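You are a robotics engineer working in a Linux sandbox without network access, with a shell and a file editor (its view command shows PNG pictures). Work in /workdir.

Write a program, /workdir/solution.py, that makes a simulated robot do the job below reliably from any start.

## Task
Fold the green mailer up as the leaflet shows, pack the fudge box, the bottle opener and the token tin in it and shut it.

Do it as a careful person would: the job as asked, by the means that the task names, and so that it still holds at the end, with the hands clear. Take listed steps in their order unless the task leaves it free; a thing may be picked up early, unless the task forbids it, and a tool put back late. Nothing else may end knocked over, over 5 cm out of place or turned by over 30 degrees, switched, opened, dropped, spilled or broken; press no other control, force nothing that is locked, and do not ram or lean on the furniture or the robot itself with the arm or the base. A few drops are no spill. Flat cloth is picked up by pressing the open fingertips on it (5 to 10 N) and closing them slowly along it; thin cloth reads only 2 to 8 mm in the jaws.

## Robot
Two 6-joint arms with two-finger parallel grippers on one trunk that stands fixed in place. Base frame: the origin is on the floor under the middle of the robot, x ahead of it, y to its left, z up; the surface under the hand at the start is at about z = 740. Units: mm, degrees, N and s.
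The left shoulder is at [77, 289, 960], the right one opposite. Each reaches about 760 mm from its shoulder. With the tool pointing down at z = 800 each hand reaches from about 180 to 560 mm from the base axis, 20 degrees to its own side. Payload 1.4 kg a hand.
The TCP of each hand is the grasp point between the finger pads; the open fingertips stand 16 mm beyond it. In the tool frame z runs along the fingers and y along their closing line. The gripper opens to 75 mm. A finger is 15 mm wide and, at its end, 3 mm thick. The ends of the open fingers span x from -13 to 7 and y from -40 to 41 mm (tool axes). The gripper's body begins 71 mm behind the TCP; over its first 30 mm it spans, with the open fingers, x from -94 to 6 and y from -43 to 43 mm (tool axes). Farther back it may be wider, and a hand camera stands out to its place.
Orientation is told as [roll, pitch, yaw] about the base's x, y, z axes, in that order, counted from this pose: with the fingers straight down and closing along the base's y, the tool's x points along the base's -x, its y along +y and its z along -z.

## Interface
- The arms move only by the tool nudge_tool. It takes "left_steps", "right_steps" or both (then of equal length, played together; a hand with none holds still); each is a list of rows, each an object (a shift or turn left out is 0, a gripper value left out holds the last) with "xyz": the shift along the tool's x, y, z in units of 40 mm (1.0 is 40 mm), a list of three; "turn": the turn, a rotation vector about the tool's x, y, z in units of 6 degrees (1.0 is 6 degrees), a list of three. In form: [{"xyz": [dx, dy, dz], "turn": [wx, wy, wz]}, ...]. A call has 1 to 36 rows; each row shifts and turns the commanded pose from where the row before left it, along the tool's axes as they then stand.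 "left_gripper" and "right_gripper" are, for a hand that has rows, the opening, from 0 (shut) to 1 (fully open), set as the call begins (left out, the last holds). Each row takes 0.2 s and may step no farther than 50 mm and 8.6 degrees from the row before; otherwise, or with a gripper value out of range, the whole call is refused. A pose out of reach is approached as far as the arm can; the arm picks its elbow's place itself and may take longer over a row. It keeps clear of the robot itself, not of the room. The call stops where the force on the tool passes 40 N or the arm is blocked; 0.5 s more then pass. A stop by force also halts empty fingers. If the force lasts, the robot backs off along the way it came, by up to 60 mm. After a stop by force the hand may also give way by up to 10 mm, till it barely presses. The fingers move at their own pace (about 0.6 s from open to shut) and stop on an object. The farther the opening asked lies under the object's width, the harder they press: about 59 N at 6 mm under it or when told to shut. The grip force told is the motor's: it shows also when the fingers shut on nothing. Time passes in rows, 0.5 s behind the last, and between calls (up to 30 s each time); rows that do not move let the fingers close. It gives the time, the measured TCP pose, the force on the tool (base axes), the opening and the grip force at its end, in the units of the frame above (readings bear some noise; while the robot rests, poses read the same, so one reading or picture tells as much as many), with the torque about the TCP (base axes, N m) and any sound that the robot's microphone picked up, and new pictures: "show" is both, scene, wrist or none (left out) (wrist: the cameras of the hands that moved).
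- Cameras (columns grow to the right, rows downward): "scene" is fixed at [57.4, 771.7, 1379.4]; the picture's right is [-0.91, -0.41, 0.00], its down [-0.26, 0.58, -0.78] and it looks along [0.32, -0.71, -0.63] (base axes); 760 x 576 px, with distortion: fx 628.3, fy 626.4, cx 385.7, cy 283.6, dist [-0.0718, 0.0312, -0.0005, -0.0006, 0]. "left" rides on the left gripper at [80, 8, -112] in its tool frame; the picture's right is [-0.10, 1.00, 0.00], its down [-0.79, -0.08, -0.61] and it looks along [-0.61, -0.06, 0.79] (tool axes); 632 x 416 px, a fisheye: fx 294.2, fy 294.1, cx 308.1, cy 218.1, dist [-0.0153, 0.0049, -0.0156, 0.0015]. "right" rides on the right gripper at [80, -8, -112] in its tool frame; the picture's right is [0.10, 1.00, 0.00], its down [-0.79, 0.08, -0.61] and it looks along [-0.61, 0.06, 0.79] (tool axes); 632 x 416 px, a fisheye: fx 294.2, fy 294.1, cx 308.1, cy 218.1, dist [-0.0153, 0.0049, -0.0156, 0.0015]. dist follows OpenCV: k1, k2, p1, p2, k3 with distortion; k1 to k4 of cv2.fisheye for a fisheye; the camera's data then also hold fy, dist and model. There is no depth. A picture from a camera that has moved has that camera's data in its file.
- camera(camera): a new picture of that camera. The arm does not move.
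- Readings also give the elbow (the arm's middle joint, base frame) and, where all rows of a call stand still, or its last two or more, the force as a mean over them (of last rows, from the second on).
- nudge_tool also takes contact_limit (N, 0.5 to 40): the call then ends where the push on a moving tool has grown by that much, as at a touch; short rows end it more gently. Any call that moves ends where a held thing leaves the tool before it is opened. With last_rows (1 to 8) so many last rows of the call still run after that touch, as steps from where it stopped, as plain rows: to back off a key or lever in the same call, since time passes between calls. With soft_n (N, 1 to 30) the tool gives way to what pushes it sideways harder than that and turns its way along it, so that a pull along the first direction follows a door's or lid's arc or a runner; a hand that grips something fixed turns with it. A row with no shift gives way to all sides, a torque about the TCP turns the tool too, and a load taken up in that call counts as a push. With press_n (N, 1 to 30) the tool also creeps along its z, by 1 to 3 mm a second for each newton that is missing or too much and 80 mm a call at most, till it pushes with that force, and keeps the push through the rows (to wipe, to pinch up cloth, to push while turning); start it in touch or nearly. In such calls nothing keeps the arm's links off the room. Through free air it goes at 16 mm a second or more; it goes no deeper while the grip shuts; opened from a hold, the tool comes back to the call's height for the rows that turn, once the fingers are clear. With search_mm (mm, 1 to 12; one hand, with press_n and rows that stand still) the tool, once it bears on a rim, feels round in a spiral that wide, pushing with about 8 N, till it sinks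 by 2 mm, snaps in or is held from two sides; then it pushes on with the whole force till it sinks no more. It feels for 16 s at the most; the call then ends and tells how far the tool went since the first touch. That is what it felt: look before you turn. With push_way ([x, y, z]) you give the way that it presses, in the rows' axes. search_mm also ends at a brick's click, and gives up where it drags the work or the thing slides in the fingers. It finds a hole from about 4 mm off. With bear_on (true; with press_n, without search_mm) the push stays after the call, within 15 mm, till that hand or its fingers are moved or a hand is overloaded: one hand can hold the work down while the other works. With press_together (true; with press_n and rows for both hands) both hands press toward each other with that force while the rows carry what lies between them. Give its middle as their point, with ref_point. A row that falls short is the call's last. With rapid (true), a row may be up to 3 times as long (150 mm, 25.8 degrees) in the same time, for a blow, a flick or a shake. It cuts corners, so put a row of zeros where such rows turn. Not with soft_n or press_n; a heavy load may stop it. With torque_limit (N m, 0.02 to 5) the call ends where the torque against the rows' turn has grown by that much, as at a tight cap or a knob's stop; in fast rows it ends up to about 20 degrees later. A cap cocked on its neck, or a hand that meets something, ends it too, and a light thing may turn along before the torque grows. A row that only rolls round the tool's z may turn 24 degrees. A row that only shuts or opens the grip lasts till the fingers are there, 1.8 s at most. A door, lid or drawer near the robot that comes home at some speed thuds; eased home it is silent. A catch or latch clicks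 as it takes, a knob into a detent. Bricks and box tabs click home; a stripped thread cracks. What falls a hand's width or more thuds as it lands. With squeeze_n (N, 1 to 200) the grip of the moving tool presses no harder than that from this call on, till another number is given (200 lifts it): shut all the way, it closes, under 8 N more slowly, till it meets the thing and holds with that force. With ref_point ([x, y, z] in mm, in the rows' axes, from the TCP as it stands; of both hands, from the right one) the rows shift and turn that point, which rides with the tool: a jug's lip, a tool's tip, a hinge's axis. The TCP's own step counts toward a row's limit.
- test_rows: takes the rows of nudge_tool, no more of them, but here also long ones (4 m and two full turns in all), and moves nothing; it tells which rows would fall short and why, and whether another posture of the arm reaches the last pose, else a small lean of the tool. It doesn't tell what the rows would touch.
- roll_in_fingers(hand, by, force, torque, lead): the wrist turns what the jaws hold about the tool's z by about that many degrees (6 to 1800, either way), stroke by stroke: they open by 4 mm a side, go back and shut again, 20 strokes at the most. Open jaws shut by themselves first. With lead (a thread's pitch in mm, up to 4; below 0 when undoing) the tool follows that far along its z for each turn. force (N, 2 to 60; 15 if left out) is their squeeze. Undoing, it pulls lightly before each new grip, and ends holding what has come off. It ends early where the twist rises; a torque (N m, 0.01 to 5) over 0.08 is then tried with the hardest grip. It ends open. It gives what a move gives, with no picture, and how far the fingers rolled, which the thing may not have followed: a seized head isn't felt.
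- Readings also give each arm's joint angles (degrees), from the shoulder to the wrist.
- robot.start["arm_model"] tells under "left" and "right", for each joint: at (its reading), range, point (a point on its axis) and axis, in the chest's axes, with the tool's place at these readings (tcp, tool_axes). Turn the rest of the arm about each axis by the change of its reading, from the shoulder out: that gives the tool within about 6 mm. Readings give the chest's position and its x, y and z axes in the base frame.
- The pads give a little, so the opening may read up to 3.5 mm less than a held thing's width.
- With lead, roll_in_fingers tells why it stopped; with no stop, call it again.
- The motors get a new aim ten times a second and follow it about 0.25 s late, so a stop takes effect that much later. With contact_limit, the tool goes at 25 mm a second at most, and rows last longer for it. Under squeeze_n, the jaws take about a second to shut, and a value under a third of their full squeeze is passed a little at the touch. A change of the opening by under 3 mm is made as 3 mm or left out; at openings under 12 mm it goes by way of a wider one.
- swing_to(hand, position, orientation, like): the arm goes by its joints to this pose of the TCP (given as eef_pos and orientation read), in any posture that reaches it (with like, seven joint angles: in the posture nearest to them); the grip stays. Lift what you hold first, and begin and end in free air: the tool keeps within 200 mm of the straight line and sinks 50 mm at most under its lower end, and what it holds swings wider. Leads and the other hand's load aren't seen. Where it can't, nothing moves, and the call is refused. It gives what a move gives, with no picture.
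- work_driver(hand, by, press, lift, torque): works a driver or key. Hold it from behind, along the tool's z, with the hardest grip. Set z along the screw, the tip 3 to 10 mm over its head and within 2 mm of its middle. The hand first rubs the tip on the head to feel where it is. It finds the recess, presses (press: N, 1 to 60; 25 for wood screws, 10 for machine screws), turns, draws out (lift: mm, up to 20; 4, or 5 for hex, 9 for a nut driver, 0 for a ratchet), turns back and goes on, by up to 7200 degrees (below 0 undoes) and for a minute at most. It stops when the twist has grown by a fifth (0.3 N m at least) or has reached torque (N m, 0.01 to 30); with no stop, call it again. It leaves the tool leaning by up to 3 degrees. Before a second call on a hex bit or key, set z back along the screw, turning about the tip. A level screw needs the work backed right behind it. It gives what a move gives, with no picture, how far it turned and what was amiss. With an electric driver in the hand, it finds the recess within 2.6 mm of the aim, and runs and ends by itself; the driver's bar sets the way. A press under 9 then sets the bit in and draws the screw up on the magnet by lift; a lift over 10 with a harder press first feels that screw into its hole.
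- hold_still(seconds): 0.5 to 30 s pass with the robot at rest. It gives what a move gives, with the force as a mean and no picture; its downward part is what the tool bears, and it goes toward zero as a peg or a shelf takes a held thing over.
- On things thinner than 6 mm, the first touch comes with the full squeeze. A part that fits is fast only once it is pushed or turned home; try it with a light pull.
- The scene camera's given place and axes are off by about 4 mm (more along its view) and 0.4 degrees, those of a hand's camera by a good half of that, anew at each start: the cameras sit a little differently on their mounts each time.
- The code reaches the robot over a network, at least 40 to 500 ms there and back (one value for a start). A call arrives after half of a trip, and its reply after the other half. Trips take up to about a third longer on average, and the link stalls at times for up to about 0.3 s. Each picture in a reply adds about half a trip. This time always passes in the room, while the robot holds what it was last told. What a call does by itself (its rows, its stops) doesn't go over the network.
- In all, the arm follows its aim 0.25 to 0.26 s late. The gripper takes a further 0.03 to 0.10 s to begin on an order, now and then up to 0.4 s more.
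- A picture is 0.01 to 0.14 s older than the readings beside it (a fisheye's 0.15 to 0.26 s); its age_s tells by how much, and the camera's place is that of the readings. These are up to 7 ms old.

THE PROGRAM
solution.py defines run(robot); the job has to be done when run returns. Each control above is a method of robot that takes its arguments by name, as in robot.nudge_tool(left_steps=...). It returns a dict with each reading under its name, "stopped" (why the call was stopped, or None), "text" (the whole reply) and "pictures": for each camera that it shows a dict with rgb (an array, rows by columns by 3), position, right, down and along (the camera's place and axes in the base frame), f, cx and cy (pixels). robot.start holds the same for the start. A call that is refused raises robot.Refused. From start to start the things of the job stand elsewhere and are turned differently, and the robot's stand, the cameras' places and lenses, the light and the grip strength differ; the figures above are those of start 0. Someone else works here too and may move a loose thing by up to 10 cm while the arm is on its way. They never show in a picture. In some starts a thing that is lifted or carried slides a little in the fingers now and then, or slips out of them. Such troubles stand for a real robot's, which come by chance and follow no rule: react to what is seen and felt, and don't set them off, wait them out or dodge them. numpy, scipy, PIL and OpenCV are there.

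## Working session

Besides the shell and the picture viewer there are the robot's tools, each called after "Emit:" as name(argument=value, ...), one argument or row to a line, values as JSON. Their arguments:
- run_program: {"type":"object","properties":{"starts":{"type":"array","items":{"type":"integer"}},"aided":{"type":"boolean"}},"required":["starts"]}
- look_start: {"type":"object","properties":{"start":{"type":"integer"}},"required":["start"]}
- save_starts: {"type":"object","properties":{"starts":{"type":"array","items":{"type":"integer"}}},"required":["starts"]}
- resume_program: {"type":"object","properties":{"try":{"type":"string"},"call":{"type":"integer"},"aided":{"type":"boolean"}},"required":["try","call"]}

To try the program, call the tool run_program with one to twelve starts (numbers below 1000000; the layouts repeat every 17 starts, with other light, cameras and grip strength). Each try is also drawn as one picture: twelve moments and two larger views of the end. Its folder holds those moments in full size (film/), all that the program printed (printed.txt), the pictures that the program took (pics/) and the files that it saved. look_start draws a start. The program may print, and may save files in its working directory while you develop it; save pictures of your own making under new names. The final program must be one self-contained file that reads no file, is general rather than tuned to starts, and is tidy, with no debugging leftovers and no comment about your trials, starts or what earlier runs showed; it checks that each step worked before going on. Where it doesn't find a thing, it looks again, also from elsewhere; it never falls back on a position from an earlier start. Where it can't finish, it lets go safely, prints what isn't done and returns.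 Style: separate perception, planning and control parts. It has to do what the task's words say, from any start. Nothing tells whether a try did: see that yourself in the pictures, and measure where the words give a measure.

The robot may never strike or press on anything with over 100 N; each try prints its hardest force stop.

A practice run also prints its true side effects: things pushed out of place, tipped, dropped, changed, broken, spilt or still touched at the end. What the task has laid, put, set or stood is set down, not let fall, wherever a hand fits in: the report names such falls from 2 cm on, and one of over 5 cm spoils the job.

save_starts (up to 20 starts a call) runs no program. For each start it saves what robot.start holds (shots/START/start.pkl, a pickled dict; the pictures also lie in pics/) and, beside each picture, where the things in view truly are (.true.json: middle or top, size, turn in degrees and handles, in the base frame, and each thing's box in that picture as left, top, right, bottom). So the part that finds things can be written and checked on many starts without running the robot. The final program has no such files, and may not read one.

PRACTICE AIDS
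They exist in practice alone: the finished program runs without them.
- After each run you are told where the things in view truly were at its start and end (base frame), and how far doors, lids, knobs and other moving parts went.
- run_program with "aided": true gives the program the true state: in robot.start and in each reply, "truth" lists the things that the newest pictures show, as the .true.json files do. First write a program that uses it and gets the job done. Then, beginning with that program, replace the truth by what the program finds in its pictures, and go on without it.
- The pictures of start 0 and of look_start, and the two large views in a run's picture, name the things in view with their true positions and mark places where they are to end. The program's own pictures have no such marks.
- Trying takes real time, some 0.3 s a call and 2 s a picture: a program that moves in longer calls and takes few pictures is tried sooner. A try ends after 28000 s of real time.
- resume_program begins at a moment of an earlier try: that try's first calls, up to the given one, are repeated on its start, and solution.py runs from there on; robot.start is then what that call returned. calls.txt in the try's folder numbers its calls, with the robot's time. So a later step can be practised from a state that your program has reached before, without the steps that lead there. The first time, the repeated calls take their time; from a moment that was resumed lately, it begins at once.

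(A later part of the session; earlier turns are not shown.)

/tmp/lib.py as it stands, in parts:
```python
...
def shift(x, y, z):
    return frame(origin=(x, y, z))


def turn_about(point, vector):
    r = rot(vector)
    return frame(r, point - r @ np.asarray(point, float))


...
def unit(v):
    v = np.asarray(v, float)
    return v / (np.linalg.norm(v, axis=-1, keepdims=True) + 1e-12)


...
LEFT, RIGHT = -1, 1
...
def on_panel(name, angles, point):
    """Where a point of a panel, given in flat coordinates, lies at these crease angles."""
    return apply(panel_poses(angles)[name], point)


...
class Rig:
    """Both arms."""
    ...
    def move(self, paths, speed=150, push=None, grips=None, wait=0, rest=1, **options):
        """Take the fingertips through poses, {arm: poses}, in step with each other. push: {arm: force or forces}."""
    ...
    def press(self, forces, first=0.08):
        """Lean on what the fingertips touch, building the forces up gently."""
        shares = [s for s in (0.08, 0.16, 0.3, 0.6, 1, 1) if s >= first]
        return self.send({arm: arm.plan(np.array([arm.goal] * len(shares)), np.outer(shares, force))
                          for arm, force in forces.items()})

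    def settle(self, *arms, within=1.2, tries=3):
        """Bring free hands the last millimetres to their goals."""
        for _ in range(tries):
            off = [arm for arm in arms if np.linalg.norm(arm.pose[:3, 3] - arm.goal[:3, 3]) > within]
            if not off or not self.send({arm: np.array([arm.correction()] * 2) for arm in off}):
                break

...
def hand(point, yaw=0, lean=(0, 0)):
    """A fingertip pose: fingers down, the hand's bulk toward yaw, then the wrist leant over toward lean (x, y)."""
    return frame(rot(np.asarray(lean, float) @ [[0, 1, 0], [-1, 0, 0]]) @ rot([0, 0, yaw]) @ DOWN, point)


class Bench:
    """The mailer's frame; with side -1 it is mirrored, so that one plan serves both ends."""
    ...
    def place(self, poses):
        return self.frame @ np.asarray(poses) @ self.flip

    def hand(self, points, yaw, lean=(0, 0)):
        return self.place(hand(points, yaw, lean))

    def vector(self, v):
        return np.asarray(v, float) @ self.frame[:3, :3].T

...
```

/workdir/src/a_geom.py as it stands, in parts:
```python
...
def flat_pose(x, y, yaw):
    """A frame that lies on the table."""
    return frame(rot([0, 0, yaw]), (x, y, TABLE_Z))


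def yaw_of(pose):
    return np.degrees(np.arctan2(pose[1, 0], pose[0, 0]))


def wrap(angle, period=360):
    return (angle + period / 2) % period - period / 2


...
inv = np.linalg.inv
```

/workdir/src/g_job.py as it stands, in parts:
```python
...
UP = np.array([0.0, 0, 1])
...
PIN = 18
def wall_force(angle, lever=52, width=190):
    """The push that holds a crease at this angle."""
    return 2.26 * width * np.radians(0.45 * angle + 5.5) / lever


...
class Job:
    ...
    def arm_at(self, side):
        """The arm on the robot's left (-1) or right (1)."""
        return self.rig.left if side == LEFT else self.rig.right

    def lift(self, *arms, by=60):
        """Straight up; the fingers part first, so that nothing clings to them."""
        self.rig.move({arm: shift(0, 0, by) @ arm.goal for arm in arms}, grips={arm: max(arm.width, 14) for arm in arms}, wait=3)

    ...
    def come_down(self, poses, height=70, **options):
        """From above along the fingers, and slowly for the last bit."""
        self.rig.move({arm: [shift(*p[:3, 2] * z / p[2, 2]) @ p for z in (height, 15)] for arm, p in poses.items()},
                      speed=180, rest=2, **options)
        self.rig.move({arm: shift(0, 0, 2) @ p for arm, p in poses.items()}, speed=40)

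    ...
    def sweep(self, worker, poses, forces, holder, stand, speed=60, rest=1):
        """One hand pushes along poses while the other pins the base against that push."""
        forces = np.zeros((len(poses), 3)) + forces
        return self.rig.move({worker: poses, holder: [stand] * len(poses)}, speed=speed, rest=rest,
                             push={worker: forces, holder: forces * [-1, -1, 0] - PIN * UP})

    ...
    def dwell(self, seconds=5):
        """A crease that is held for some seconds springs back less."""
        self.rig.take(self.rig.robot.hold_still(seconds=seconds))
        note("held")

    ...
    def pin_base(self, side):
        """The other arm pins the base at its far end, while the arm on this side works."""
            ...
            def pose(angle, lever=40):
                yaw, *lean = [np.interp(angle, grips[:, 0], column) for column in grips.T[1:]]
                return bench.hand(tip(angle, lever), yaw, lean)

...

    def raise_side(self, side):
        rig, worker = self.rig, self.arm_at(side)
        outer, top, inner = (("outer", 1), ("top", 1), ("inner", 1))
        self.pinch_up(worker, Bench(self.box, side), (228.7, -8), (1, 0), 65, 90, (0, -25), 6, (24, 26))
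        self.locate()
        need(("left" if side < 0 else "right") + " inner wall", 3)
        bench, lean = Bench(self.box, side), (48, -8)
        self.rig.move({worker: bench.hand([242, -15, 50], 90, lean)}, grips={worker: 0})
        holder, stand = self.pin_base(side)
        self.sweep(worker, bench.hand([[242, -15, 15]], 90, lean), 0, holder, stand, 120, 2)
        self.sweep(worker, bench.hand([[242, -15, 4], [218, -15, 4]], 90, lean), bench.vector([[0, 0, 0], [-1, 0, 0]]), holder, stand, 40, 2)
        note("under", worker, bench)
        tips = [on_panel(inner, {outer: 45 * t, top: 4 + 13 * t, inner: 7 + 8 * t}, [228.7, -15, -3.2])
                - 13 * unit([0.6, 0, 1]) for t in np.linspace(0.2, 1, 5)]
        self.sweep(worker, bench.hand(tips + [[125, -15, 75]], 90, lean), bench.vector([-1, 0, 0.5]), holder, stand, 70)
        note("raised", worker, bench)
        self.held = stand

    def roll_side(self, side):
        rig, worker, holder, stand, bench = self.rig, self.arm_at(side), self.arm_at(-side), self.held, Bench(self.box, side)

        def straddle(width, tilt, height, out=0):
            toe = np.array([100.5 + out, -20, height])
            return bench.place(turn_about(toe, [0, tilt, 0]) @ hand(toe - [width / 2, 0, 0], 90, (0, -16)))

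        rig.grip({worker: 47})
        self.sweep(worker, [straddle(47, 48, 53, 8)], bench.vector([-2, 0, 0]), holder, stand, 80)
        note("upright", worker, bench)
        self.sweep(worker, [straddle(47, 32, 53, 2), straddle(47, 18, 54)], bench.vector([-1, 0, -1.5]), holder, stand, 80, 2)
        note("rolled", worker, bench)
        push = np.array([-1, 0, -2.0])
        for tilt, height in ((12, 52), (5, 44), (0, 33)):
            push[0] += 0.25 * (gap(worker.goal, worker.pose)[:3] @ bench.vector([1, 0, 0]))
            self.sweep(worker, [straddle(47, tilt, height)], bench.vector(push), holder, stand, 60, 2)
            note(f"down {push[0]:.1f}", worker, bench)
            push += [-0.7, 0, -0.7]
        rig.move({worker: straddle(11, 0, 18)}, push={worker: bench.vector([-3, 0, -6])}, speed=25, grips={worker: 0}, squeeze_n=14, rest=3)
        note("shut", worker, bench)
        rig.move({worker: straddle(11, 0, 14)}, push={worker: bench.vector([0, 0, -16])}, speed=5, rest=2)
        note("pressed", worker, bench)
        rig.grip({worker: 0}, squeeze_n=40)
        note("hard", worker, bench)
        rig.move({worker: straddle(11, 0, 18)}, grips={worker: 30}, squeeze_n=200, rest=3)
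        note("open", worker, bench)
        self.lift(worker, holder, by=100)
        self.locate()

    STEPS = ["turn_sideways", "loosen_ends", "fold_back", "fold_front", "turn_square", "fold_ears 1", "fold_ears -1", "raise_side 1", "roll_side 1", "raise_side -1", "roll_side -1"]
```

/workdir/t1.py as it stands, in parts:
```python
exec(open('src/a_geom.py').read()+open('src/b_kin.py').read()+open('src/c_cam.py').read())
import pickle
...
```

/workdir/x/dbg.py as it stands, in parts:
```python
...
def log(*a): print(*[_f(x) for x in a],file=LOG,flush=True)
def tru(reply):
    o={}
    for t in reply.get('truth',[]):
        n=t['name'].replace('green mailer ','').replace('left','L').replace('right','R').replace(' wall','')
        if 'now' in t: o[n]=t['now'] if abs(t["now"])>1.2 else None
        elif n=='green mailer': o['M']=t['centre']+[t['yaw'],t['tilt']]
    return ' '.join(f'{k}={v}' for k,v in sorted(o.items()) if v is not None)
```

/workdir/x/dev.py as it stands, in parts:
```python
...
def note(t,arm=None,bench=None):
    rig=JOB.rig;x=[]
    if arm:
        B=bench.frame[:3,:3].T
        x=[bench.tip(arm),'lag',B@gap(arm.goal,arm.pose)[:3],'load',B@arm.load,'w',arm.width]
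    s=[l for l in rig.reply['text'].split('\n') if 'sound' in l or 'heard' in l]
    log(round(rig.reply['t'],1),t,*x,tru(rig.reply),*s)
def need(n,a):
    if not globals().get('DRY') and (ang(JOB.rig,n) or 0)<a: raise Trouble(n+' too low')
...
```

View /workdir/runs/034_start16/film.png

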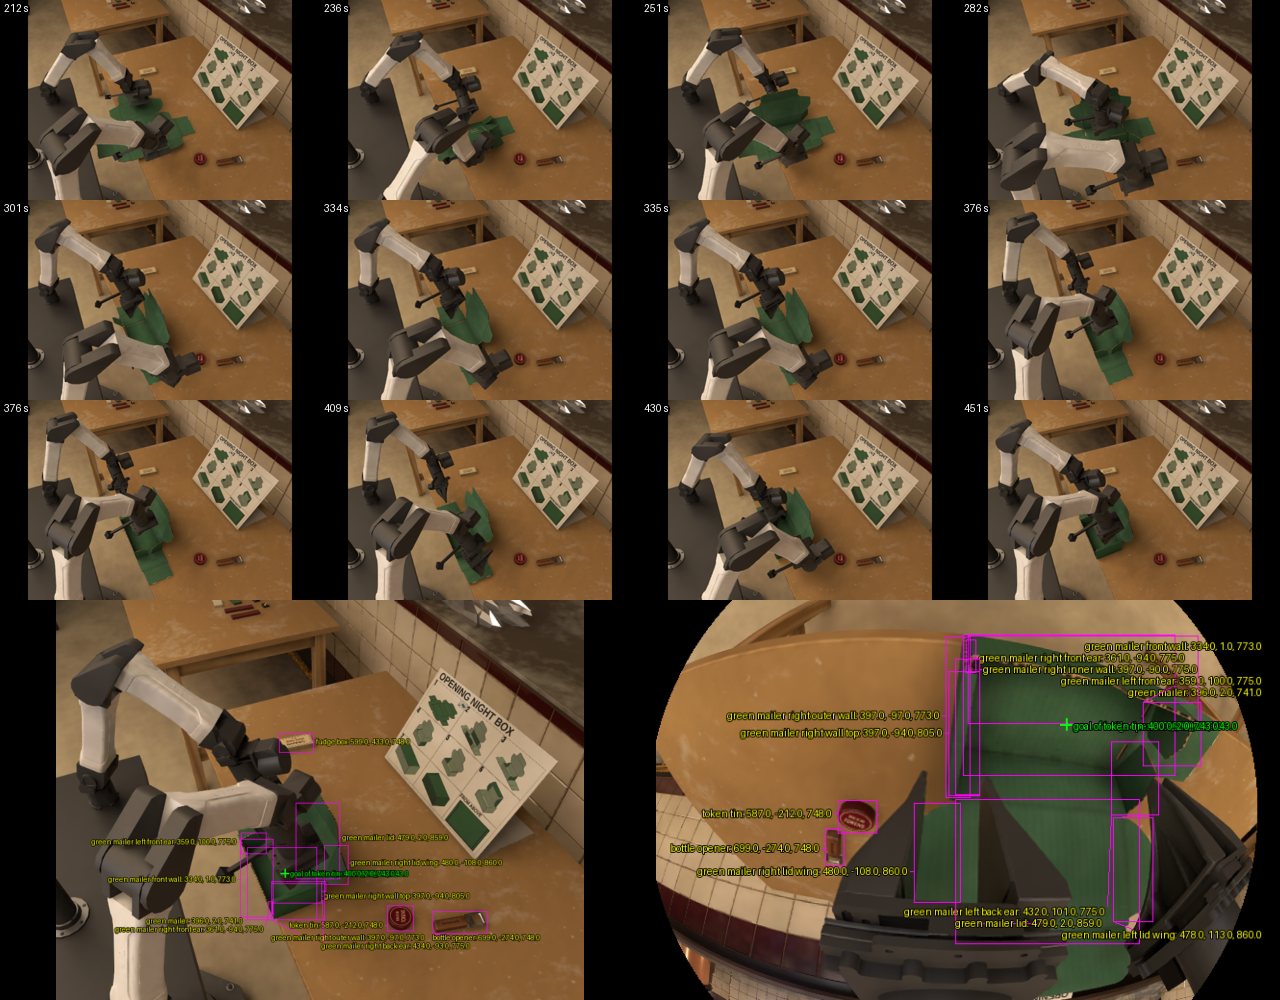

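```bash
cd /workdir; python3 - <<'E'
s=open('x/dev.py').read()
s=s.replace("""    s=[l for l in rig.reply['text'].split('\\n') if 'sound' in l or 'heard' in l]
    log(round(rig.reply['t'],1),t,*x,tru(rig.reply),*s)""","""    log(round(rig.reply['t'],1),t,*x,tru(rig.reply))
_take=Rig.take
def _t(self,reply):
    _take(self,reply)
    for l in reply.get('text','').split('\\n'):
        if l.strip() and not l.startswith(('t:','left_','right_','chest','truth')) and not globals().get('DRY'): log('  TXT',reply.get('t'),l[:150])
    k=set(reply)-KEYS;KEYS.update(k)
    if k and len(k)<5: log('  KEYS',{x:reply[x] for x in k})
KEYS=set()
Rig.take=_t""")
open('x/dev.py','w').write(s)
s=open('src/g_job.py').read()
s=s.replace('''    STEPS = [''','''    def seat_side(self, side):
        rig, worker, bench = self.rig, self.arm_at(side), Bench(self.box, side)
        spot = bench.hand([95, -15, 65], 0, (0, -12))
        self.come_down({worker: spot}, 40, grips={worker: 0})
        for f in (6, 12, 18, 24, 30):
            rig.press({worker: -f * UP}, 0.6)
            note(f"top {f}", worker, bench)
        self.lift(worker)
        self.locate()

    STEPS = [''').replace('"roll_side 1", "raise_side -1"','"roll_side 1", "seat_side 1", "raise_side -1"')
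open('src/g_job.py','w').write(s)
E
./mk 34:end "seat_side 1" "roll_side -1"
```

```text
resume 034_start16 call 217 t 450.2 450.2 end.pkl
dry ok 44 calls 76 s
seat_side come_down({worker: spot}, 40, grips={worker: 0}) >self.rig.move({arm: [shift(*p[: 7 bodyB-cam
seat_side come_down({worker: spot}, 40, grips={worker: 0}) >self.rig.move({arm: shift(0, 0: 12 bodyB-cam
seat_side rig.press({worker: -f * UP}, 0.6): 14 bodyB-cam
seat_side lift(worker) >self.rig.move({arm: shift(0, 0: 3 bodyB-cam
```

```bash
cd /workdir; python3 - <<'E'
s=open('src/g_job.py').read()
s=s.replace("""        spot = bench.hand([95, -15, 65], 0, (0, -12))
""","""        spot = bench.hand([93, -15, 65], 45, (0, -16))
        rig.move({self.arm_at(-side): bench.hand([-160, -30, 110], 90, (-20, -16))})
""")
open('src/g_job.py','w').write(s)
E
./mk 34:end "seat_side 1" "roll_side -1"
```

```text
resume 034_start16 call 217 t 450.2 450.2 end.pkl
dry ok 45 calls 74 s
```

Emit:
resume_program(
  try="034_start16",
  call=217,
  aided=true,
)

```text
start 16: the program ran to its end; ended at 500 s after 26 calls; force stops 0; side effects: none; picture: runs/035_start16/film.png
truly, at the start (base frame, mm): green mailer middle [448.0, 8.0, 741.0], turned -94.0 degrees; fudge box middle [599.0, 433.0, 748.0], turned 173.0 degrees; green mailer inside top [452.0, 7.0, 743.0], turned -94.0 degrees; bottle opener middle [699.0, -274.0, 748.0], turned -14.0 degrees; token tin middle [587.0, -212.0, 748.0], turned 62.0 degrees; green mailer left front ear middle [367.0, 134.0, 741.0], turned to -0.0 degrees (shut 90.0, open 0.0); green mailer front wall middle [358.0, 13.0, 741.0], turned to -0.0 degrees (shut 90.0, open 0.0); green mailer left outer wall middle [456.0, 137.0, 741.0], turned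 to -0.0 degrees (shut 90.0, open 0.0); green mailer left wall top middle [459.0, 172.0, 741.0], turned to 0.0 degrees (shut 90.0, open 0.0); green mailer right front ear middle [351.0, -108.0, 741.0], turned to -0.0 degrees (shut 90.0, open 0.0); green mailer left inner wall middle [461.0, 206.0, 741.0], turned to 0.0 degrees (shut 90.0, open 0.0); green mailer left back ear middle [545.0, 123.0, 741.0], turned to 0.0 degrees (shut 90.0, open 0.0); green mailer right outer wall middle [440.0, -122.0, 741.0], turned to -0.0 degrees (shut 90.0, open 0.0); green mailer back wall middle [538.0, 2.0, 741.0], turned to -0.0 degrees (shut 90.0, open 0.0); green mailer right wall top middle [437.0, -157.0, 741.0], turned to 0.0 degrees (shut 90.0, open 0.0); green mailer right inner wall middle [435.0, -191.0, 741.0], turned to 0.0 degrees (shut 90.0, open 0.0)
truly, at the end (base frame, mm): green mailer middle [395.0, 3.0, 742.0], turned -90.0 degrees; fudge box middle [599.0, 433.0, 748.0], turned 173.0 degrees; green mailer inside top [399.0, 3.0, 743.0], turned -90.0 degrees; bottle opener middle [699.0, -274.0, 748.0], turned -14.0 degrees; token tin middle [587.0, -212.0, 748.0], turned 62.0 degrees; green mailer right wall top middle [395.0, -93.0, 804.0], turned to 93.5 degrees (shut 90.0, open 0.0); green mailer left inner wall middle [395.0, 202.0, 742.0], turned to -0.4 degrees (shut 90.0, open 0.0); green mailer right lid wing middle [468.0, -108.0, 861.0], turned to 0.3 degrees (shut 90.0, open 0.0); green mailer left wall top middle [395.0, 167.0, 742.0], turned to 1.3 degrees (shut 90.0, open 0.0); green mailer right inner wall middle [395.0, -89.0, 773.0], turned to 85.8 degrees (shut 90.0, open 0.0); green mailer right outer wall middle [395.0, -96.0, 773.0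], turned to 89.6 degrees (shut 90.0, open 0.0); green mailer right front ear middle [361.0, -93.0, 772.0], turned to 89.5 degrees (shut 90.0, open 0.0); green mailer left outer wall middle [395.0, 133.0, 742.0], turned to -0.0 degrees (shut 90.0, open 0.0); green mailer left front ear middle [361.0, 101.0, 772.0], turned to 81.6 degrees (shut 90.0, open 0.0); green mailer lid middle [468.0, 2.0, 861.0], turned to -10.1 degrees (shut 90.0, open 0.0); green mailer left back ear middle [429.0, 102.0, 773.0], turned to 80.1 degrees (shut 90.0, open 0.0)
truly, parts that move: green mailer left front ear turns from 90 (shut) to 0 (open) degrees: -0 at the start, -35.7 to 142 on the way, 81.6 at the end; green mailer front wall turns from 90 (shut) to 0 (open) degrees: -0 at the start, -0 to 89.7 on the way, 87.5 at the end; green mailer left outer wall turns from 90 (shut) to 0 (open) degrees: -0 at the start, -0.2 to 0.1 on the way, -0 at the end; green mailer left wall top turns from 90 (shut) to 0 (open) degrees: 0 at the start, 0 to 13.3 on the way, 1.3 at the end; green mailer right front ear turns from 90 (shut) to 0 (open) degrees: -0 at the start, -35.7 to 142.3 on the way, 89.5 at the end; green mailer left inner wall turns from 90 (shut) to 0 (open) degrees: 0 at the start, -1.1 to 14.3 on the way, -0.4 at the end; green mailer left back ear turns from 90 (shut) to 0 (open) degrees: 0 at the start, -38.5 to 139.8 on the way, 80.1 at the end; green mailer right outer wall turns from 90 (shut) to 0 (open) degrees: -0 at the start, -0.2 to 92.3 on the way, 89.6 at the end
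trouble left inner wall too low
```

```bash
cd /workdir; ./lg | cut -c1-220 | awk '!/TXT/ || !s[substr($0,14)]++'
```

```text
== seat_side 1 450.2 | 
  TXT 452.1 left joints allow a turn about the tool's z of: [140 -100] | 
  TXT 455.4 right joints allow a turn about the tool's z of: [40 -200] | 
  KEYS {'right_mean force': [-0.16 0.93 2.09] 'left_mean force': [4.83 -1.94 -0.17] "right joints allow a turn about the tool's z of": [40 -200]} | 
458.3 top 6 [91.9 -15.1 69.6] lag [1.1 0.1 -2.6] load [-0.6 1 -8.3] w 0 | L front ear=81.6 M=[396 2 741 -89 0] R back ear=89.5 R front ear=89.5 R inner=100.9 R outer=89.7 R top=78.3 back=83.4 front=83.4
  TXT 459.8 heard: click click | 
  KEYS {'heard': 'click click'} | 
459.8 top 12 [91 -15 68.7] lag [2 -0 -1.7] load [-0.4 0.8 -13.6] w 0 | R inner=98.3 R top=81 back=85.8 front=86.4
461.2 top 18 [91.4 -14.5 66.6] lag [1.6 -0.6 0.4] load [-0.2 0.4 -18.6] w 0 | R inner=86.2 R top=94.2 back=87.1
462.7 top 24 [93.4 -17.9 61.6] lag [-0.4 2.9 5.3] load [-0 0.2 -22.8] w 0 | front=87.5
464.2 top 30 [94.3 -18.2 61] lag [-1.3 3.2 6] load [-0.1 0.1 -28.9] w 0 | 
466.8 located | lid=-10 back=_ front=_
== raise_side -1 466.8 | 
473.7 landed [197.1 -9.4 3.5] lag [0.1 1.4 -2.1] load [-0.9 3.8 -11.1] w 74.9 | L back ear=80.1 lid=_
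475.1 gathered [195.8 -8.7 3.6] lag [1.4 0.7 -2.2] load [-0.6 3.1 -10.4] w 65.7 | 
  TXT 476.1 left joints allow a turn about the tool's z of: [150 -100] | 
483.3 shut [194.4 -9.1 1.4] lag [1.4 1.1 0] load [0.7 0.6 -18.7] w 65.3 | 
  TXT 485.1 left joints allow a turn about the tool's z of: [150 -90] | 
485.1 tilted [188.4 -7.5 16.2] lag [4.5 -0.5 -0.4] load [-1.1 -2.1 -11] w 64.4 | L inner=14.3 L top=13.3
487.4 again [199.9 -8 3.9] lag [0.9 -0 -1.3] load [2.8 -4.1 -12] w 74.2 | L inner=_ L top=_
494.2 shut [194.8 -8.5 2.9] lag [1 0.5 -0.3] load [2.6 -2.6 -12.6] w 65.3 | 
496.1 tilted [185.8 -6.6 16.3] lag [6.7 -1.4 0.5] load [-1 -1.6 -11.8] w 60.4 | 
499.3 pinched [216.2 -8.3 77.3] lag [1.3 0.3 -0.4] load [0.5 -0.1 -0.7] w 74.9 | L top=1.3 lid=-10.1 L back ear=_
499.3 located | 
TROUBLE left inner wall too low | 
```

```bash
cd /workdir
python3 - <<'E'
s=open('src/g_job.py').read()
a=s.index('    def raise_side');b=s.index('        tips = [on_panel(inner')
s=s[:a]+'''    def raise_side(self, side):
        rig, worker, holder = self.rig, self.arm_at(side), self.arm_at(-side)
        outer, top, inner = (("outer", 1), ("top", 1), ("inner", 1))
        bench, far, lean = Bench(self.box, side), Bench(self.box, -side), (48, -8)
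        hold = hand([35, -60, 44], 180, (8, 0))
        rig.move({holder: [far.place(shift(0, 0, z) @ hold) for z in (70, 40, 0)],
                  worker: bench.hand([[255, -15, z] for z in (110, 60, 25)], 90, lean)}, grips={holder: 45, worker: 0}, rest=2)
        rig.grip({holder: 0})
        rig.move({holder: far.place(turn_about([98, 0, 0], [0, 8, 0]) @ hold)}, push={holder: 1.0 * UP}, speed=60)
        note("tipped", holder, far)
        rig.move({worker: bench.hand([[245, -15, 9], [216, -15, 9]], 90, lean)}, speed=60)
        note("under", worker, bench)
        rig.move({holder: far.place(hold)}, speed=60)
        rig.grip({holder: 30})
        note("down", holder, far)
        self.lift(holder, by=40)
        holder, stand = self.pin_base(side)
'''+s[b:]
s=s.replace('{outer: 45 * t, top: 4 + 13 * t, inner: 7 + 8 * t}','{outer: 45 * t, top: 17 * t, inner: 15 * t}').replace('np.linspace(0.2, 1, 5)]','np.linspace(0.25, 1, 5)]')
a=s.index('        rig.move({worker: straddle(11, 0, 14)}');b=s.index('    STEPS = [')
s=s[:a]+'''        rig.grip({worker: 0}, squeeze_n=30)
        note("hard", worker, bench)
        rig.grip({worker: 26}, squeeze_n=200)
        rig.move({worker: shift(0, 0, 62) @ worker.goal, holder: shift(*bench.vector([-70, 0, 110])) @ holder.goal}, grips={holder: 14}, wait=2)
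        note("open", worker, bench)
        self.come_down({worker: bench.hand([93, -15, 65], 45, (0, -16))}, 22, grips={worker: 0})
        rig.press({worker: -20 * UP})
        note("pressed", worker, bench)
        self.lift(worker)
        self.angles.update(back=87.5, front=87.5)
        self.locate()

    def fold_tuck(self):
        rig, worker, bench = self.rig, self.arm_at(1), Bench(self.box)
        grip = 108, (22, -72)
        hinge = np.array([25, 61.5, 64])

        def tip(angle):
            reach = np.sqrt(114.7**2 + 57.7**2 + 2 * 114.7 * 57.7 * np.cos(np.radians(angle)))
            return hinge + reach * unit([0, 0.1, 1]) + [0, 18, 4]

        rig.move({worker: bench.hand([tip(18) + [40, -70, 25], tip(18) + [0, 0, 25]], *grip)}, grips={worker: 0}, rest=2)
        note("over", worker, bench)
        rig.move({worker: bench.hand(tip(18), *grip)}, speed=60)
        for angle in (40, 60, 80, 100, 115):
            rig.move({worker: bench.hand(tip(angle), *grip)}, push={worker: bench.vector([0, -0.5, -6])}, speed=60)
            note(f"tuck {angle}", worker, bench)
        rig.move({worker: bench.hand([tip(90), tip(50) + [0, -30, 10], tip(50) + [120, -110, 10]], *grip)})
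        self.angles.update(tuck=58, lid=-15)
        self.locate()

    def fold_wings(self):
        rig, wing = self.rig, ("wing", 1)
        benches = {self.arm_at(side): Bench(self.box, side) for side in (LEFT, RIGHT)}
        grip = 150, (56, -32)

        def tip(lid, angle):
            angles = {"back": 87.5, "lid": lid, wing: angle}
            if angle < 48:
                return on_panel(wing, angles, [140.8, 197, 0]) + [-10, 14, 0]
            return on_panel(wing, angles, [124, 197, -4])

        def go(tips, force, **options):
            rig.move({arm: b.hand(tips, *grip) for arm, b in benches.items()},
                     push={arm: b.vector(force) for arm, b in benches.items()}, **options)
            for arm, b in benches.items(): note("clap", arm, b)

        behind = tip(-30, 0)
        go([[200, 20, 150], behind + [45, 0, 0], behind], [0, 0, 0], grips={arm: 0 for arm in benches}, rest=2)
        go([tip(5, 10)], [-0.5, -0.7, 0], speed=60)
        go([tip(5, 25), tip(5, 45)], [-3, -0.5, 0], speed=50)
        go([tip(5, 65), tip(5, 85), tip(5, 102)], [-5, 0, 0], speed=60, rest=2)
        go([tip(20, 102), tip(35, 102)], [-5, -0.3, -1], speed=60)
        go([tip(50, 100)], [-5, -0.3, -1.2], speed=60)
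        go([tip(50, 100) + [40, -15, 15]], [0, 0, 0], speed=80)
        self.angles.update(lid=45, tuck=58)
        self.locate()

    def tuck_in(self):
        rig, worker, holder, bench = self.rig, self.arm_at(LEFT), self.arm_at(RIGHT), Bench(self.box)
        stand = bench.hand([95, 0, 66], 90, (35, 0))
        grip = 0, (0, -45)

        def tip(lid, angle):
            return on_panel("tuck", {"back": 87.5, "lid": lid, "tuck": angle}, [10, 277, -4])

        rig.move({holder: shift(*bench.vector([25, 0, 25])) @ stand, worker: bench.hand([[-110, -110, 170]], *grip)})
        rig.move({holder: shift(*bench.vector([0, 0, 12])) @ stand, worker: bench.hand(tip(25, 45), *grip)}, rest=2)
        rig.settle(holder)
        rig.move({holder: stand}, speed=40)
        rig.press({holder: -PIN * UP})
        note("pinned", holder, bench)
        for lid, angle in ((45, 58), (50, 72), (52, 86), (52, 100), (54, 112), (62, 113), (70, 113)):
            force = 2.26 * 165 * np.radians(angle - 50) / 40 * unit(tip(lid, angle + 1) - tip(lid, angle - 1)) - 1.5 * UP * (lid > 55)
            self.sweep(worker, bench.hand([tip(lid, angle)], *grip), bench.vector(force), holder, stand, 60)
            note(f"tuck {lid} {angle}", worker, bench)
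        rig.move({worker: bench.hand([tip(70, 113) + [0, -25, 15], [-10, -75, 140]], *grip), holder: [shift(*bench.vector([20, 0, 20])) @ stand, shift(*bench.vector([90, 0, 70])) @ stand]},
                 grips={holder: 14}, wait=2)
        self.locate()

    def shut_lid(self):
        rig, worker, bench = self.rig, self.arm_at(LEFT), Bench(self.box)
        grip = 45, (-8, -15)
        rig.move({worker: bench.hand([0, -35, 135], *grip)}, grips={worker: 0})
        for z, force in ((100, 3), (85, 5), (72, 6), (62, 7)):
            rig.move({worker: bench.hand([0, -35, z], *grip)}, push={worker: -force * UP}, speed=40)
            note("shutting", worker, bench)
        self.dwell()
        self.lift(worker, by=100)
        self.dwell()
        self.locate()

'''+s[b:]
s=s.replace('"roll_side 1", "seat_side 1", "raise_side -1", "roll_side -1"]','"roll_side 1", "raise_side -1", "roll_side -1", "fold_tuck", "fold_wings", "tuck_in", "shut_lid"]')
open('src/g_job.py','w').write(s)
s=open('x/dev.py').read()
s=s.replace("('t:','left_','right_','chest','truth')","('t:','left','right','chest','truth')").replace("    if k and len(k)<5: log('  KEYS',{x:reply[x] for x in k})\n","")
open('x/dev.py','w').write(s)
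E
./mk 35 "raise_side -1" "shut_lid"
```

```text
resume 035_start16 call 226 t 466.8 466.8 raise_side_-1.pkl
dry ok 62 calls 125 s
roll_side rig.move({worker: shift(0, 0, 62) @ worker.goal, holder: shi: right tuck:j5m=9
fold_tuck rig.move({worker: bench.hand(tip(angle), *grip)}, push={work: right tuck:finger=9
fold_tuck rig.move({worker: bench.hand(tip(angle), *grip)}, push={work: right tuck:finger=7
fold_tuck rig.move({worker: bench.hand(tip(angle), *grip)}, push={work: right tuck:finger=8
fold_tuck rig.move({worker: bench.hand([tip(90), tip(50) + [0, -30, 10: right tuck:finger=9
fold_wings go([[200, 20, 150], behind + [45, 0, 0], behind], [0, 0, 0], >rig.move({arm: b.hand(tips, *g: left ('wing', -1):finger=7
fold_wings go([[200, 20, 150], behind + [45, 0, 0], behind], [0, 0, 0], >rig.move({arm: b.hand(tips, *g: right ('wing', 1):finger=7
tuck_in rig.move({holder: shift(*bench.vector([25, 0, 25])) @ stand,: right ('wing', 1):finger=0
tuck_in rig.move({holder: shift(*bench.vector([0, 0, 12])) @ stand, : right ('wing', 1):finger=0
tuck_in rig.settle(holder) >if not off or not self.send({a: right ('wing', 1):finger=0
tuck_in rig.move({holder: stand}, speed=40): right ('wing', 1):finger=0
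tuck_in rig.press({holder: -PIN * UP}): right ('wing', 1):finger=0
tuck_in sweep(worker, bench.hand([tip(lid, angle)], *grip), ben: right ('wing', 1):finger=0
tuck_in sweep(worker, bench.hand([tip(lid, angle)], *grip), ben: left tuck:finger=9
tuck_in sweep(worker, bench.hand([tip(lid, angle)], *grip), ben: left tuck:finger=2
tuck_in sweep(worker, bench.hand([tip(lid, angle)], *grip), ben: left tuck:finger=0
tuck_in sweep(worker, bench.hand([tip(lid, angle)], *grip), ben: left tuck:finger=6
tuck_in rig.move({worker: bench.hand([tip(70, 113) + [0, -25, 15], [: right lid:finger=10 ('wing', 1):finger=0
shut_lid rig.move({worker: bench.hand([0, -35, z], *grip)}, push={wor: left lid:finger=1 tuck:finger=0
shut_lid rig.move({worker: bench.hand([0, -35, z], *grip)}, push={wor: left lid:finger=0 tuck:finger=0
shut_lid lift(worker, by=100) >self.rig.move({arm: shift(0, 0: left lid:finger=0 tuck:finger=0
```

Emit:
resume_program(
  try="035_start16",
  call=226,
  aided=true,
)

```text
start 16: the program ran to its end; ended at 541 s after 36 calls; force stops 0; side effects: none; picture: runs/036_start16/film.png
truly, at the start (base frame, mm): green mailer middle [448.0, 8.0, 741.0], turned -94.0 degrees; fudge box middle [599.0, 433.0, 748.0], turned 173.0 degrees; green mailer inside top [452.0, 7.0, 743.0], turned -94.0 degrees; bottle opener middle [699.0, -274.0, 748.0], turned -14.0 degrees; token tin middle [587.0, -212.0, 748.0], turned 62.0 degrees; green mailer left front ear middle [367.0, 134.0, 741.0], turned to -0.0 degrees (shut 90.0, open 0.0); green mailer front wall middle [358.0, 13.0, 741.0], turned to -0.0 degrees (shut 90.0, open 0.0); green mailer left outer wall middle [456.0, 137.0, 741.0], turned to -0.0 degrees (shut 90.0, open 0.0); green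 mailer left wall top middle [459.0, 172.0, 741.0], turned to 0.0 degrees (shut 90.0, open 0.0); green mailer right front ear middle [351.0, -108.0, 741.0], turned to -0.0 degrees (shut 90.0, open 0.0); green mailer left inner wall middle [461.0, 206.0, 741.0], turned to 0.0 degrees (shut 90.0, open 0.0); green mailer left back ear middle [545.0, 123.0, 741.0], turned to 0.0 degrees (shut 90.0, open 0.0); green mailer right outer wall middle [440.0, -122.0, 741.0], turned to -0.0 degrees (shut 90.0, open 0.0); green mailer back wall middle [538.0, 2.0, 741.0], turned to -0.0 degrees (shut 90.0, open 0.0); green mailer right wall top middle [437.0, -157.0, 741.0], turned to 0.0 degrees (shut 90.0, open 0.0); green mailer right inner wall middle [435.0, -191.0, 741.0], turned to 0.0 degrees (shut 90.0, open 0.0)
truly, at the end (base frame, mm): green mailer middle [463.0, 53.0, 741.0], turned -43.0 degrees; fudge box middle [599.0, 433.0, 748.0], turned 173.0 degrees; green mailer inside top [465.0, 56.0, 743.0], turned -43.0 degrees; bottle opener middle [699.0, -274.0, 748.0], turned -14.0 degrees; token tin middle [587.0, -212.0, 748.0], turned 62.0 degrees; green mailer left wall top middle [393.0, 118.0, 805.0], turned to 80.8 degrees (shut 90.0, open 0.0); green mailer left lid wing middle [432.0, 181.0, 861.0], turned to 0.5 degrees (shut 90.0, open 0.0); green mailer left front ear middle [371.0, 94.0, 772.0], turned to 89.5 degrees (shut 90.0, open 0.0); green mailer left inner wall middle [396.0, 116.0, 775.0], turned to 98.4 degrees (shut 90.0, open 0.0); green mailer left outer wall middle [391.0, 120.0, 773.0], turned to 89.6 degrees (shut 90.0, open 0.0); green mailer left back ear middle [416.0, 142.0, 772.0], turned to 89.5 degrees (shut 90.0, open 0.0);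 green mailer lid middle [512.0, 106.0, 861.0], turned to -11.8 degrees (shut 90.0, open 0.0); green mailer tuck flap middle [509.0, 102.0, 938.0], turned to 50.9 degrees (shut 90.0, open 0.0); green mailer front wall middle [422.0, 10.0, 773.0], turned to 89.3 degrees (shut 90.0, open 0.0); green mailer right lid wing middle [593.0, 30.0, 861.0], turned to 0.3 degrees (shut 90.0, open 0.0); green mailer back wall middle [503.0, 96.0, 773.0], turned to 89.1 degrees (shut 90.0, open 0.0)
truly, parts that move: green mailer left front ear turns from 90 (shut) to 0 (open) degrees: -0 at the start, -0 to 90.1 on the way, 89.5 at the end; green mailer front wall turns from 90 (shut) to 0 (open) degrees: -0 at the start, -0 to 89.3 on the way, 89.3 at the end; green mailer left outer wall turns from 90 (shut) to 0 (open) degrees: -0 at the start, -0 to 90.4 on the way, 89.6 at the end; green mailer left wall top turns from 90 (shut) to 0 (open) degrees: 0 at the start, 0 to 99.7 on the way, 80.8 at the end; green mailer right front ear turns from 90 (shut) to 0 (open) degrees: -0 at the start, -0 to 90 on the way, 89.5 at the end; green mailer left inner wall turns from 90 (shut) to 0 (open) degrees: 0 at the start, 0 to 102.6 on the way, 98.4 at the end; green mailer left back ear turns from 90 (shut) to 0 (open) degrees: 0 at the start, 0 to 90.1 on the way, 89.5 at the end; green mailer right outer wall turns from 90 (shut) to 0 (open) degrees: -0 at the start, -0 to 90.4 on the way, 89.6 at the end
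trouble the right hand cannot reach [665.   7. 870.]
```

```bash
cd /workdir; ./lg | cut -c1-220
```

```text
== raise_side -1 466.8 | 
475.6 tipped [43.1 -60.5 51.7] lag [-1.4 0.5 0.6] load [-1.1 0.9 -0.5] w 2.6 | L front ear=81.6 M=[395 -4 754 -90 7] R back ear=89.5 R front ear=89.5 R inner=85.9 R outer=89.6 R top=93.5 back=88.1 front=89.2
477.4 under [216.6 -15.5 8.5] lag [-0.6 0.5 0.5] load [-0.7 0.7 -0.1] w 0 | 
480.3 down [36.9 -59.7 45.7] lag [-1.9 -0.3 -1.7] load [-0.2 -0.2 0.1] w 30.4 | L back ear=80.1 L inner=2.8 L outer=3.8 L top=3 M=[395 -3 744 -91 1]
496.1 raised [124 -16.2 76.6] lag [1 1.2 -1.6] load [-1.3 0.6 -0.3] w 0 | L back ear=86.9 L front ear=87.3 L outer=65.9 L top=4.6 M=[396 -6 741 -90 0]
== roll_side -1 496.1 | 
499.2 upright [94.3 -29.9 70.9] lag [-1.5 9.9 -0.5] load [-8.5 7 -1.3] w 46.5 | L back ear=90.1 L front ear=90.1 L inner=11.5 L outer=90.4 L top=24.1
502 rolled [73.5 -19.3 64.4] lag [4.7 -0.7 -3.1] load [-2.2 1.5 -6] w 46.9 | L inner=10 L top=75.1
503.8 down 0.2 [75.1 -19 57.7] lag [2.4 -1 -0.8] load [-0.6 1 -5.5] w 46.9 | L top=89.4
505.7 down 0.1 [73.4 -18.3 48.4] lag [3.7 -1.7 -2.4] load [-0.2 0.9 -5.6] w 46.9 | L inner=14.9 L top=99.7
507.3 down 0.3 [72.4 -19.1 31.9] lag [4.6 -0.9 1.1] load [2 -1.3 -1.2] w 46.9 | L inner=34.9
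509.7 shut [78.9 -24.2 16.7] lag [16.1 4.2 1.3] load [0.4 -0.1 -4.4] w 26.1 | L inner=61.8 L top=98.5
511.2 hard [80.2 -24.7 16.4] lag [14.8 4.7 1.6] load [-0.2 0.4 -5.5] w 22.1 | L inner=76 L outer=89 L top=88.7
515.1 open [90.2 -23 79.1] lag [4.8 3 0.9] load [1.2 -0.1 1.6] w 26.1 | L inner=69.7 L top=90.5 M=[382 6 776 -97 20] back=_
521.7 pressed [112.2 -45.7 29.2] lag [-19.2 30.7 37.8] load [1.7 -0.9 -3.8] w 8.6 | L inner=102.6 L top=77.7 M=[435 61 751 -48 5] back=87.6 front=87.9 lid=-10.7 R back ear=_ R inner=_ R outer=_
  TXT 524.2 heard: click click | 
524.2 located | L inner=98.5 L top=80.8 M=[457 51 741 -45 0] back=89.2 front=89.1 tuck flap=18.3 R top=_
== fold_tuck 524.2 | 
528.9 over [20.5 95.7 265] lag [4.5 0.8 -2.3] load [0.2 -1.3 -0.2] w 0 | R front ear=_
531.9 tuck 40 [22.6 101.4 233.5] lag [2.4 -5.7 -3.2] load [0.3 -4.6 -8.7] w 0 | M=[457 51 745 -45 4] tuck flap=29.8
533.1 tuck 60 [22.5 102 231.1] lag [2.5 -7.4 -11.9] load [0.3 -5.4 -9.9] w 0 | M=[457 51 747 -45 5] tuck flap=36.6
534.6 tuck 80 [22.6 103.6 225.4] lag [2.4 -10.4 -21.1] load [0.4 -5.6 -12] w 0 | M=[457 51 750 -45 9] tuck flap=48.2
536.1 tuck 100 [22.7 94.8 180.3] lag [2.3 -3.5 6.2] load [0.3 -5.4 -7.7] w 0 | M=[459 53 759 -45 17] R top=93 lid=-8.8 tuck flap=105 back=_
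537.6 tuck 115 [20.6 86 149.6] lag [4.4 3.9 22.2] load [0.4 -3.7 -4.2] w 0 | M=[461 55 767 -45 26] R inner=86.4 back=89.2 tuck flap=66 L back ear=_
540.6 located | L back ear=89.5 M=[463 53 742 -43 0] lid=-11.8 tuck flap=50.9 R top=_ R inner=_
== fold_wings 540.6 | 
TROUBLE the right hand cannot reach [665.   7. 870.] | 
```

```bash
cd /workdir
python3 - <<'E'
s=open('src/g_job.py').read()
s=s.replace('''        rig.grip({holder: 0})
        rig.move({holder: far.place(turn_about''','''        rig.grip({holder: 0})
        in_hand = inv(holder.pose) @ self.box
        rig.move({holder: far.place(turn_about''')
s=s.replace('''        rig.grip({holder: 30})
        note("down", holder, far)
''','''        self.box = laid_flat(holder.pose @ in_hand)
        bench = Bench(self.box, side)
        rig.grip({holder: 30})
        log(self.box[:2, 3], yaw_of(self.box))
        note("down", holder, far)
''')
a=s.index('        rig.move({worker: straddle(11, 0, 18)}');b=s.index('        self.come_down({worker: bench.hand([93')
s=s[:a]+'''        rig.move({worker: straddle(28, -3, 16)}, push={worker: bench.vector([-2, 0, -4])}, speed=40, grips={worker: 28}, rest=1)
        note("near", worker, bench)
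        rig.move({worker: straddle(11, 4, 18)}, push={worker: bench.vector([-1, 0, 1.5])}, speed=30, grips={worker: 0}, rest=3)
        note("shut", worker, bench)
        rig.move({worker: straddle(11, 0, 18)}, grips={worker: 40}, rest=3)
        note("open", worker, bench)
        rig.move({worker: shift(0, 0, 65) @ worker.goal, holder: shift(*bench.vector([-70, 0, 110])) @ holder.goal}, grips={holder: 14}, wait=2)
        note("up", worker, bench)
'''+s[b:]
s=s.replace('"fold_tuck", "fold_wings"','"fold_wings"')
s=s.replace('''worker: bench.hand(tip(25, 45), *grip)}''','''worker: bench.hand(tip(20, 25), *grip)}''')
s=s.replace("((45, 58), (50, 72), (52, 86), (52, 100), (54, 112), (62, 113), (70, 113))","((45, 20), (50, 35), (52, 52), (52, 70), (52, 86), (52, 100), (54, 112), (62, 113), (70, 113))")
s=s.replace("2.26 * 165 * np.radians(angle - 50) / 40 * unit","wall_force(angle, 40, 165) * unit")
s=s.replace("self.angles.update(lid=45, tuck=58)","self.angles.update({'lid': 45, ('wing', 1): 90, ('wing', -1): 90})")
open('src/g_job.py','w').write(s)
s=open('src/a_geom.py').read()
s=s.replace('''def wrap(angle''','''def laid_flat(pose):
    return flat_pose(pose[0, 3], pose[1, 3], yaw_of(pose))


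def wrap(angle''')
open('src/a_geom.py','w').write(s)
E
./mk 35 "raise_side -1" "shut_lid"
```

```text
resume 035_start16 call 226 t 466.8 466.8 raise_side_-1.pkl
dry ok 56 calls 115 s
roll_side rig.move({worker: straddle(28, -3, 16)}, push={worker: bench: 17 j5m-j5m
roll_side rig.move({worker: shift(0, 0, 65) @ worker.goal, holder: shi: right tuck:j5m=9
fold_wings go([tip(5, 10)], [-0.5, -0.7, 0], speed=60) >rig.move({arm: b.hand(tips, *g: left ('wing', -1):finger=7
fold_wings go([tip(5, 10)], [-0.5, -0.7, 0], speed=60) >rig.move({arm: b.hand(tips, *g: right ('wing', 1):finger=6
tuck_in rig.move({worker: bench.hand([tip(70, 113) + [0, -25, 15], [: right lid:finger=10 ('wing', 1):finger=9
shut_lid rig.move({worker: bench.hand([0, -35, 135], *grip)}, grips={: left tuck:finger=0
shut_lid rig.move({worker: bench.hand([0, -35, z], *grip)}, push={wor: left lid:finger=1 tuck:finger=0
shut_lid rig.move({worker: bench.hand([0, -35, z], *grip)}, push={wor: left lid:finger=0 tuck:finger=0
shut_lid rig.move({worker: bench.hand([0, -35, z], *grip)}, push={wor: left lid:finger=0 tuck:body=0
shut_lid lift(worker, by=100) >self.rig.move({arm: shift(0, 0: left lid:finger=0 tuck:body=0
```

Emit:
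resume_program(
  try="035_start16",
  call=226,
  aided=true,
)

```text
start 16: the program ran to its end; ended at 524 s after 27 calls; force stops 1, the hardest at 40 N; side effects: invite box front is still touched; invite box left side is still touched; invite box left inner is still touched; picture: runs/037_start16/film.png
truly, at the start (base frame, mm): green mailer middle [448.0, 8.0, 741.0], turned -94.0 degrees; fudge box middle [599.0, 433.0, 748.0], turned 173.0 degrees; green mailer inside top [452.0, 7.0, 743.0], turned -94.0 degrees; bottle opener middle [699.0, -274.0, 748.0], turned -14.0 degrees; token tin middle [587.0, -212.0, 748.0], turned 62.0 degrees; green mailer left front ear middle [367.0, 134.0, 741.0], turned to -0.0 degrees (shut 90.0, open 0.0); green mailer front wall middle [358.0, 13.0, 741.0], turned to -0.0 degrees (shut 90.0, open 0.0); green mailer left outer wall middle [456.0, 137.0, 741.0], turned to -0.0 degrees (shut 90.0, open 0.0); green mailer left wall top middle [459.0, 172.0, 741.0], turned to 0.0 degrees (shut 90.0, open 0.0); green mailer right front ear middle [351.0, -108.0, 741.0], turned to -0.0 degrees (shut 90.0, open 0.0); green mailer left inner wall middle [461.0, 206.0, 741.0], turned to 0.0 degrees (shut 90.0, open 0.0); green mailer left back ear middle [545.0, 123.0, 741.0], turned to 0.0 degrees (shut 90.0, open 0.0); green mailer right outer wall middle [440.0, -122.0, 741.0], turned to -0.0 degrees (shut 90.0, open 0.0); green mailer back wall middle [538.0, 2.0, 741.0], turned to -0.0 degrees (shut 90.0, open 0.0); green mailer right wall top middle [437.0, -157.0, 741.0], turned to 0.0 degrees (shut 90.0, open 0.0); green mailer right inner wall middle [435.0, -191.0, 741.0], turned to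 0.0 degrees (shut 90.0, open 0.0)
truly, at the end (base frame, mm): green mailer middle [450.0, 41.0, 822.0], turned -49.0 degrees; fudge box middle [599.0, 433.0, 748.0], turned 173.0 degrees; green mailer inside top [453.0, 44.0, 822.0], turned -49.0 degrees; bottle opener middle [699.0, -274.0, 748.0], turned -14.0 degrees; token tin middle [587.0, -212.0, 748.0], turned 62.0 degrees; green mailer left front ear middle [373.0, 100.0, 864.0], turned to 89.5 degrees (shut 90.0, open 0.0); green mailer left inner wall middle [401.0, 116.0, 855.0], turned to 101.7 degrees (shut 90.0, open 0.0); green mailer left outer wall middle [394.0, 123.0, 852.0], turned to 89.4 degrees (shut 90.0, open 0.0); green mailer left wall top middle [406.0, 129.0, 882.0], turned to 71.9 degrees (shut 90.0, open 0.0); green mailer left back ear middle [420.0, 141.0, 839.0], turned to 89.5 degrees (shut 90.0, open 0.0); green mailer front wall middle [417.0, 12.0, 874.0], turned to 88.7 degrees (shut 90.0, open 0.0); green mailer left lid wing middle [463.0, 198.0, 906.0], turned to 0.6 degrees (shut 90.0, open 0.0); green mailer back wall middle [501.0, 86.0, 829.0], turned to 88.3 degrees (shut 90.0, open 0.0); green mailer lid middle [535.0, 115.0, 905.0], turned to -10.8 degrees (shut 90.0, open 0.0); green mailer right inner wall middle [519.0, -20.0, 850.0], turned to 85.9 degrees (shut 90.0, open 0.0); green mailer right outer wall middle [524.0, -25.0, 850.0], turned to 89.6 degrees (shut 90.0, open 0.0)
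truly, parts that move: green mailer left front ear turns from 90 (shut) to 0 (open) degrees: -0 at the start, -0 to 90 on the way, 89.5 at the end; green mailer front wall turns from 90 (shut) to 0 (open) degrees: -0 at the start, -0 to 89.4 on the way, 88.7 at the end; green mailer left outer wall turns from 90 (shut) to 0 (open) degrees: -0 at the start, -0 to 90.5 on the way, 89.4 at the end; green mailer left wall top turns from 90 (shut) to 0 (open) degrees: 0 at the start, 0 to 99.7 on the way, 71.9 at the end; green mailer right front ear turns from 90 (shut) to 0 (open) degrees: -0 at the start, -0 to 89.5 on the way, 89.5 at the end; green mailer left inner wall turns from 90 (shut) to 0 (open) degrees: 0 at the start, 0 to 122.5 on the way, 101.7 at the end; green mailer left back ear turns from 90 (shut) to 0 (open) degrees: 0 at the start, 0 to 90 on the way, 89.5 at the end; green mailer right outer wall turns from 90 (shut) to 0 (open) degrees: -0 at the start, -0 to 89.6 on the way, 89.6 at the end
trouble the right hand cannot reach [646. -26. 870.]
```

```bash
cd /workdir; ./lg | cut -c1-220
```

```text
== raise_side -1 466.8 | 
475.5 tipped [43.6 -60.4 52.3] lag [-1.8 0.4 0] load [-0.9 0.8 -0.4] w 2.6 | L front ear=81.6 M=[395 -4 755 -90 7] R back ear=89.5 R front ear=89.5 R inner=85.8 R outer=89.6 R top=93.5 back=88.1 front=89.3
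477.4 under [216.8 -15.8 7.7] lag [-0.8 0.8 1.3] load [-0.6 0.3 0.2] w 0 | 
[394.1 -0.6] -90.06 | 
480.3 down [36.5 -59.7 45.5] lag [-1.5 -0.3 -1.5] load [-0.1 -0.3 0.1] w 29.4 | L inner=2.9 L outer=3.8 L top=3 M=[395 -3 744 -90 1]
495.9 raised [124.3 -16 77.1] lag [0.7 1 -2.1] load [-2.7 2.4 -0.5] w 0 | L back ear=87.1 L front ear=87.5 L outer=67.8 L top=4.7 M=[395 -5 741 -90 0] back=_
== roll_side -1 495.9 | 
498.7 upright [94.8 -28.5 71] lag [-2 8.6 -0.5] load [-8.7 6.3 -2.1] w 46.5 | L back ear=90 L front ear=90 L inner=11 L outer=90.4 L top=27.4
501.6 rolled [74.1 -18.2 64.7] lag [4.1 -1.8 -3.4] load [-1.9 1 -5.5] w 46.9 | L top=75
503.4 down 0 [74.7 -18.3 57.9] lag [2.8 -1.7 -1] load [0.5 -0.4 -3.1] w 46.9 | L top=87.7
505.2 down 0 [73.3 -17.5 48.3] lag [3.8 -2.5 -2.3] load [0.3 0.1 -4.4] w 46.9 | L inner=13.8 L top=99.5
506.9 down 0.3 [72.4 -18.7 32.5] lag [4.6 -1.3 0.5] load [2 -1.5 -1] w 46.9 | L inner=32.2
508.5 near [80.5 -19.4 18.2] lag [6 -0.6 -2.9] load [-1.1 0.5 -5.4] w 28.1 | L inner=59.7
510.9 shut [91.7 -17.8 19.5] lag [3.3 -2.2 -1.1] load [-1.4 0.5 0.7] w 8.9 | L inner=114.8 L top=65.1
  TXT 511.9 stops so far: 1 the hardest at 40 N | 
  TXT 511.9 stopped in row 1 (right hand): the force on the tool passed its limit at 40 N (the readings are from after the stop); the commanded pose is now the me | 
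STOP stopped in row 1 (right hand): the force on the tool passed its limit at 40 N (the readings are from after the stop); the commanded pose is now the measured one [] | 
511.9 open [86.5 -17.9 22.6] lag [0 0 0] load [0.1 -0.2 0.7] w 39.9 | L inner=84 L outer=87.6 L top=67.1 M=[396 -1 741 -91 0]
  TXT 514.5 stops so far: 1 the hardest at 40 N | 
514.5 up [90.1 -17.2 84.6] lag [-3.6 -0.7 3] load [0.2 -1.3 2.8] w 39.9 | L back ear=88.7 L front ear=88.8 L inner=66.6 L outer=82.1 L top=58.9 M=[388 6 763 -92 15] R back ear=_ R inner=_
  TXT 517.2 stops so far: 1 the hardest at 40 N | 
  TXT 518.6 stops so far: 1 the hardest at 40 N | 
  TXT 520.6 stops so far: 1 the hardest at 40 N | 
520.6 pressed [96 -24.5 53.5] lag [-3 9.5 13.5] load [1.9 -1.2 -12.5] w 7.9 | L back ear=90 L front ear=90 L inner=121.8 L outer=90.5 L top=57.5 M=[461 38 759 -48 11] back=88.1 lid=-10.6 R outer=_
  TXT 523.1 stops so far: 1 the hardest at 40 N | 
523.1 located | L inner=101.7 L outer=89.4 L top=71.9 M=[450 41 822 -49 22] R inner=85.9 R top=_
== fold_wings 523.1 | 
TROUBLE the right hand cannot reach [646. -26. 870.] | 
```

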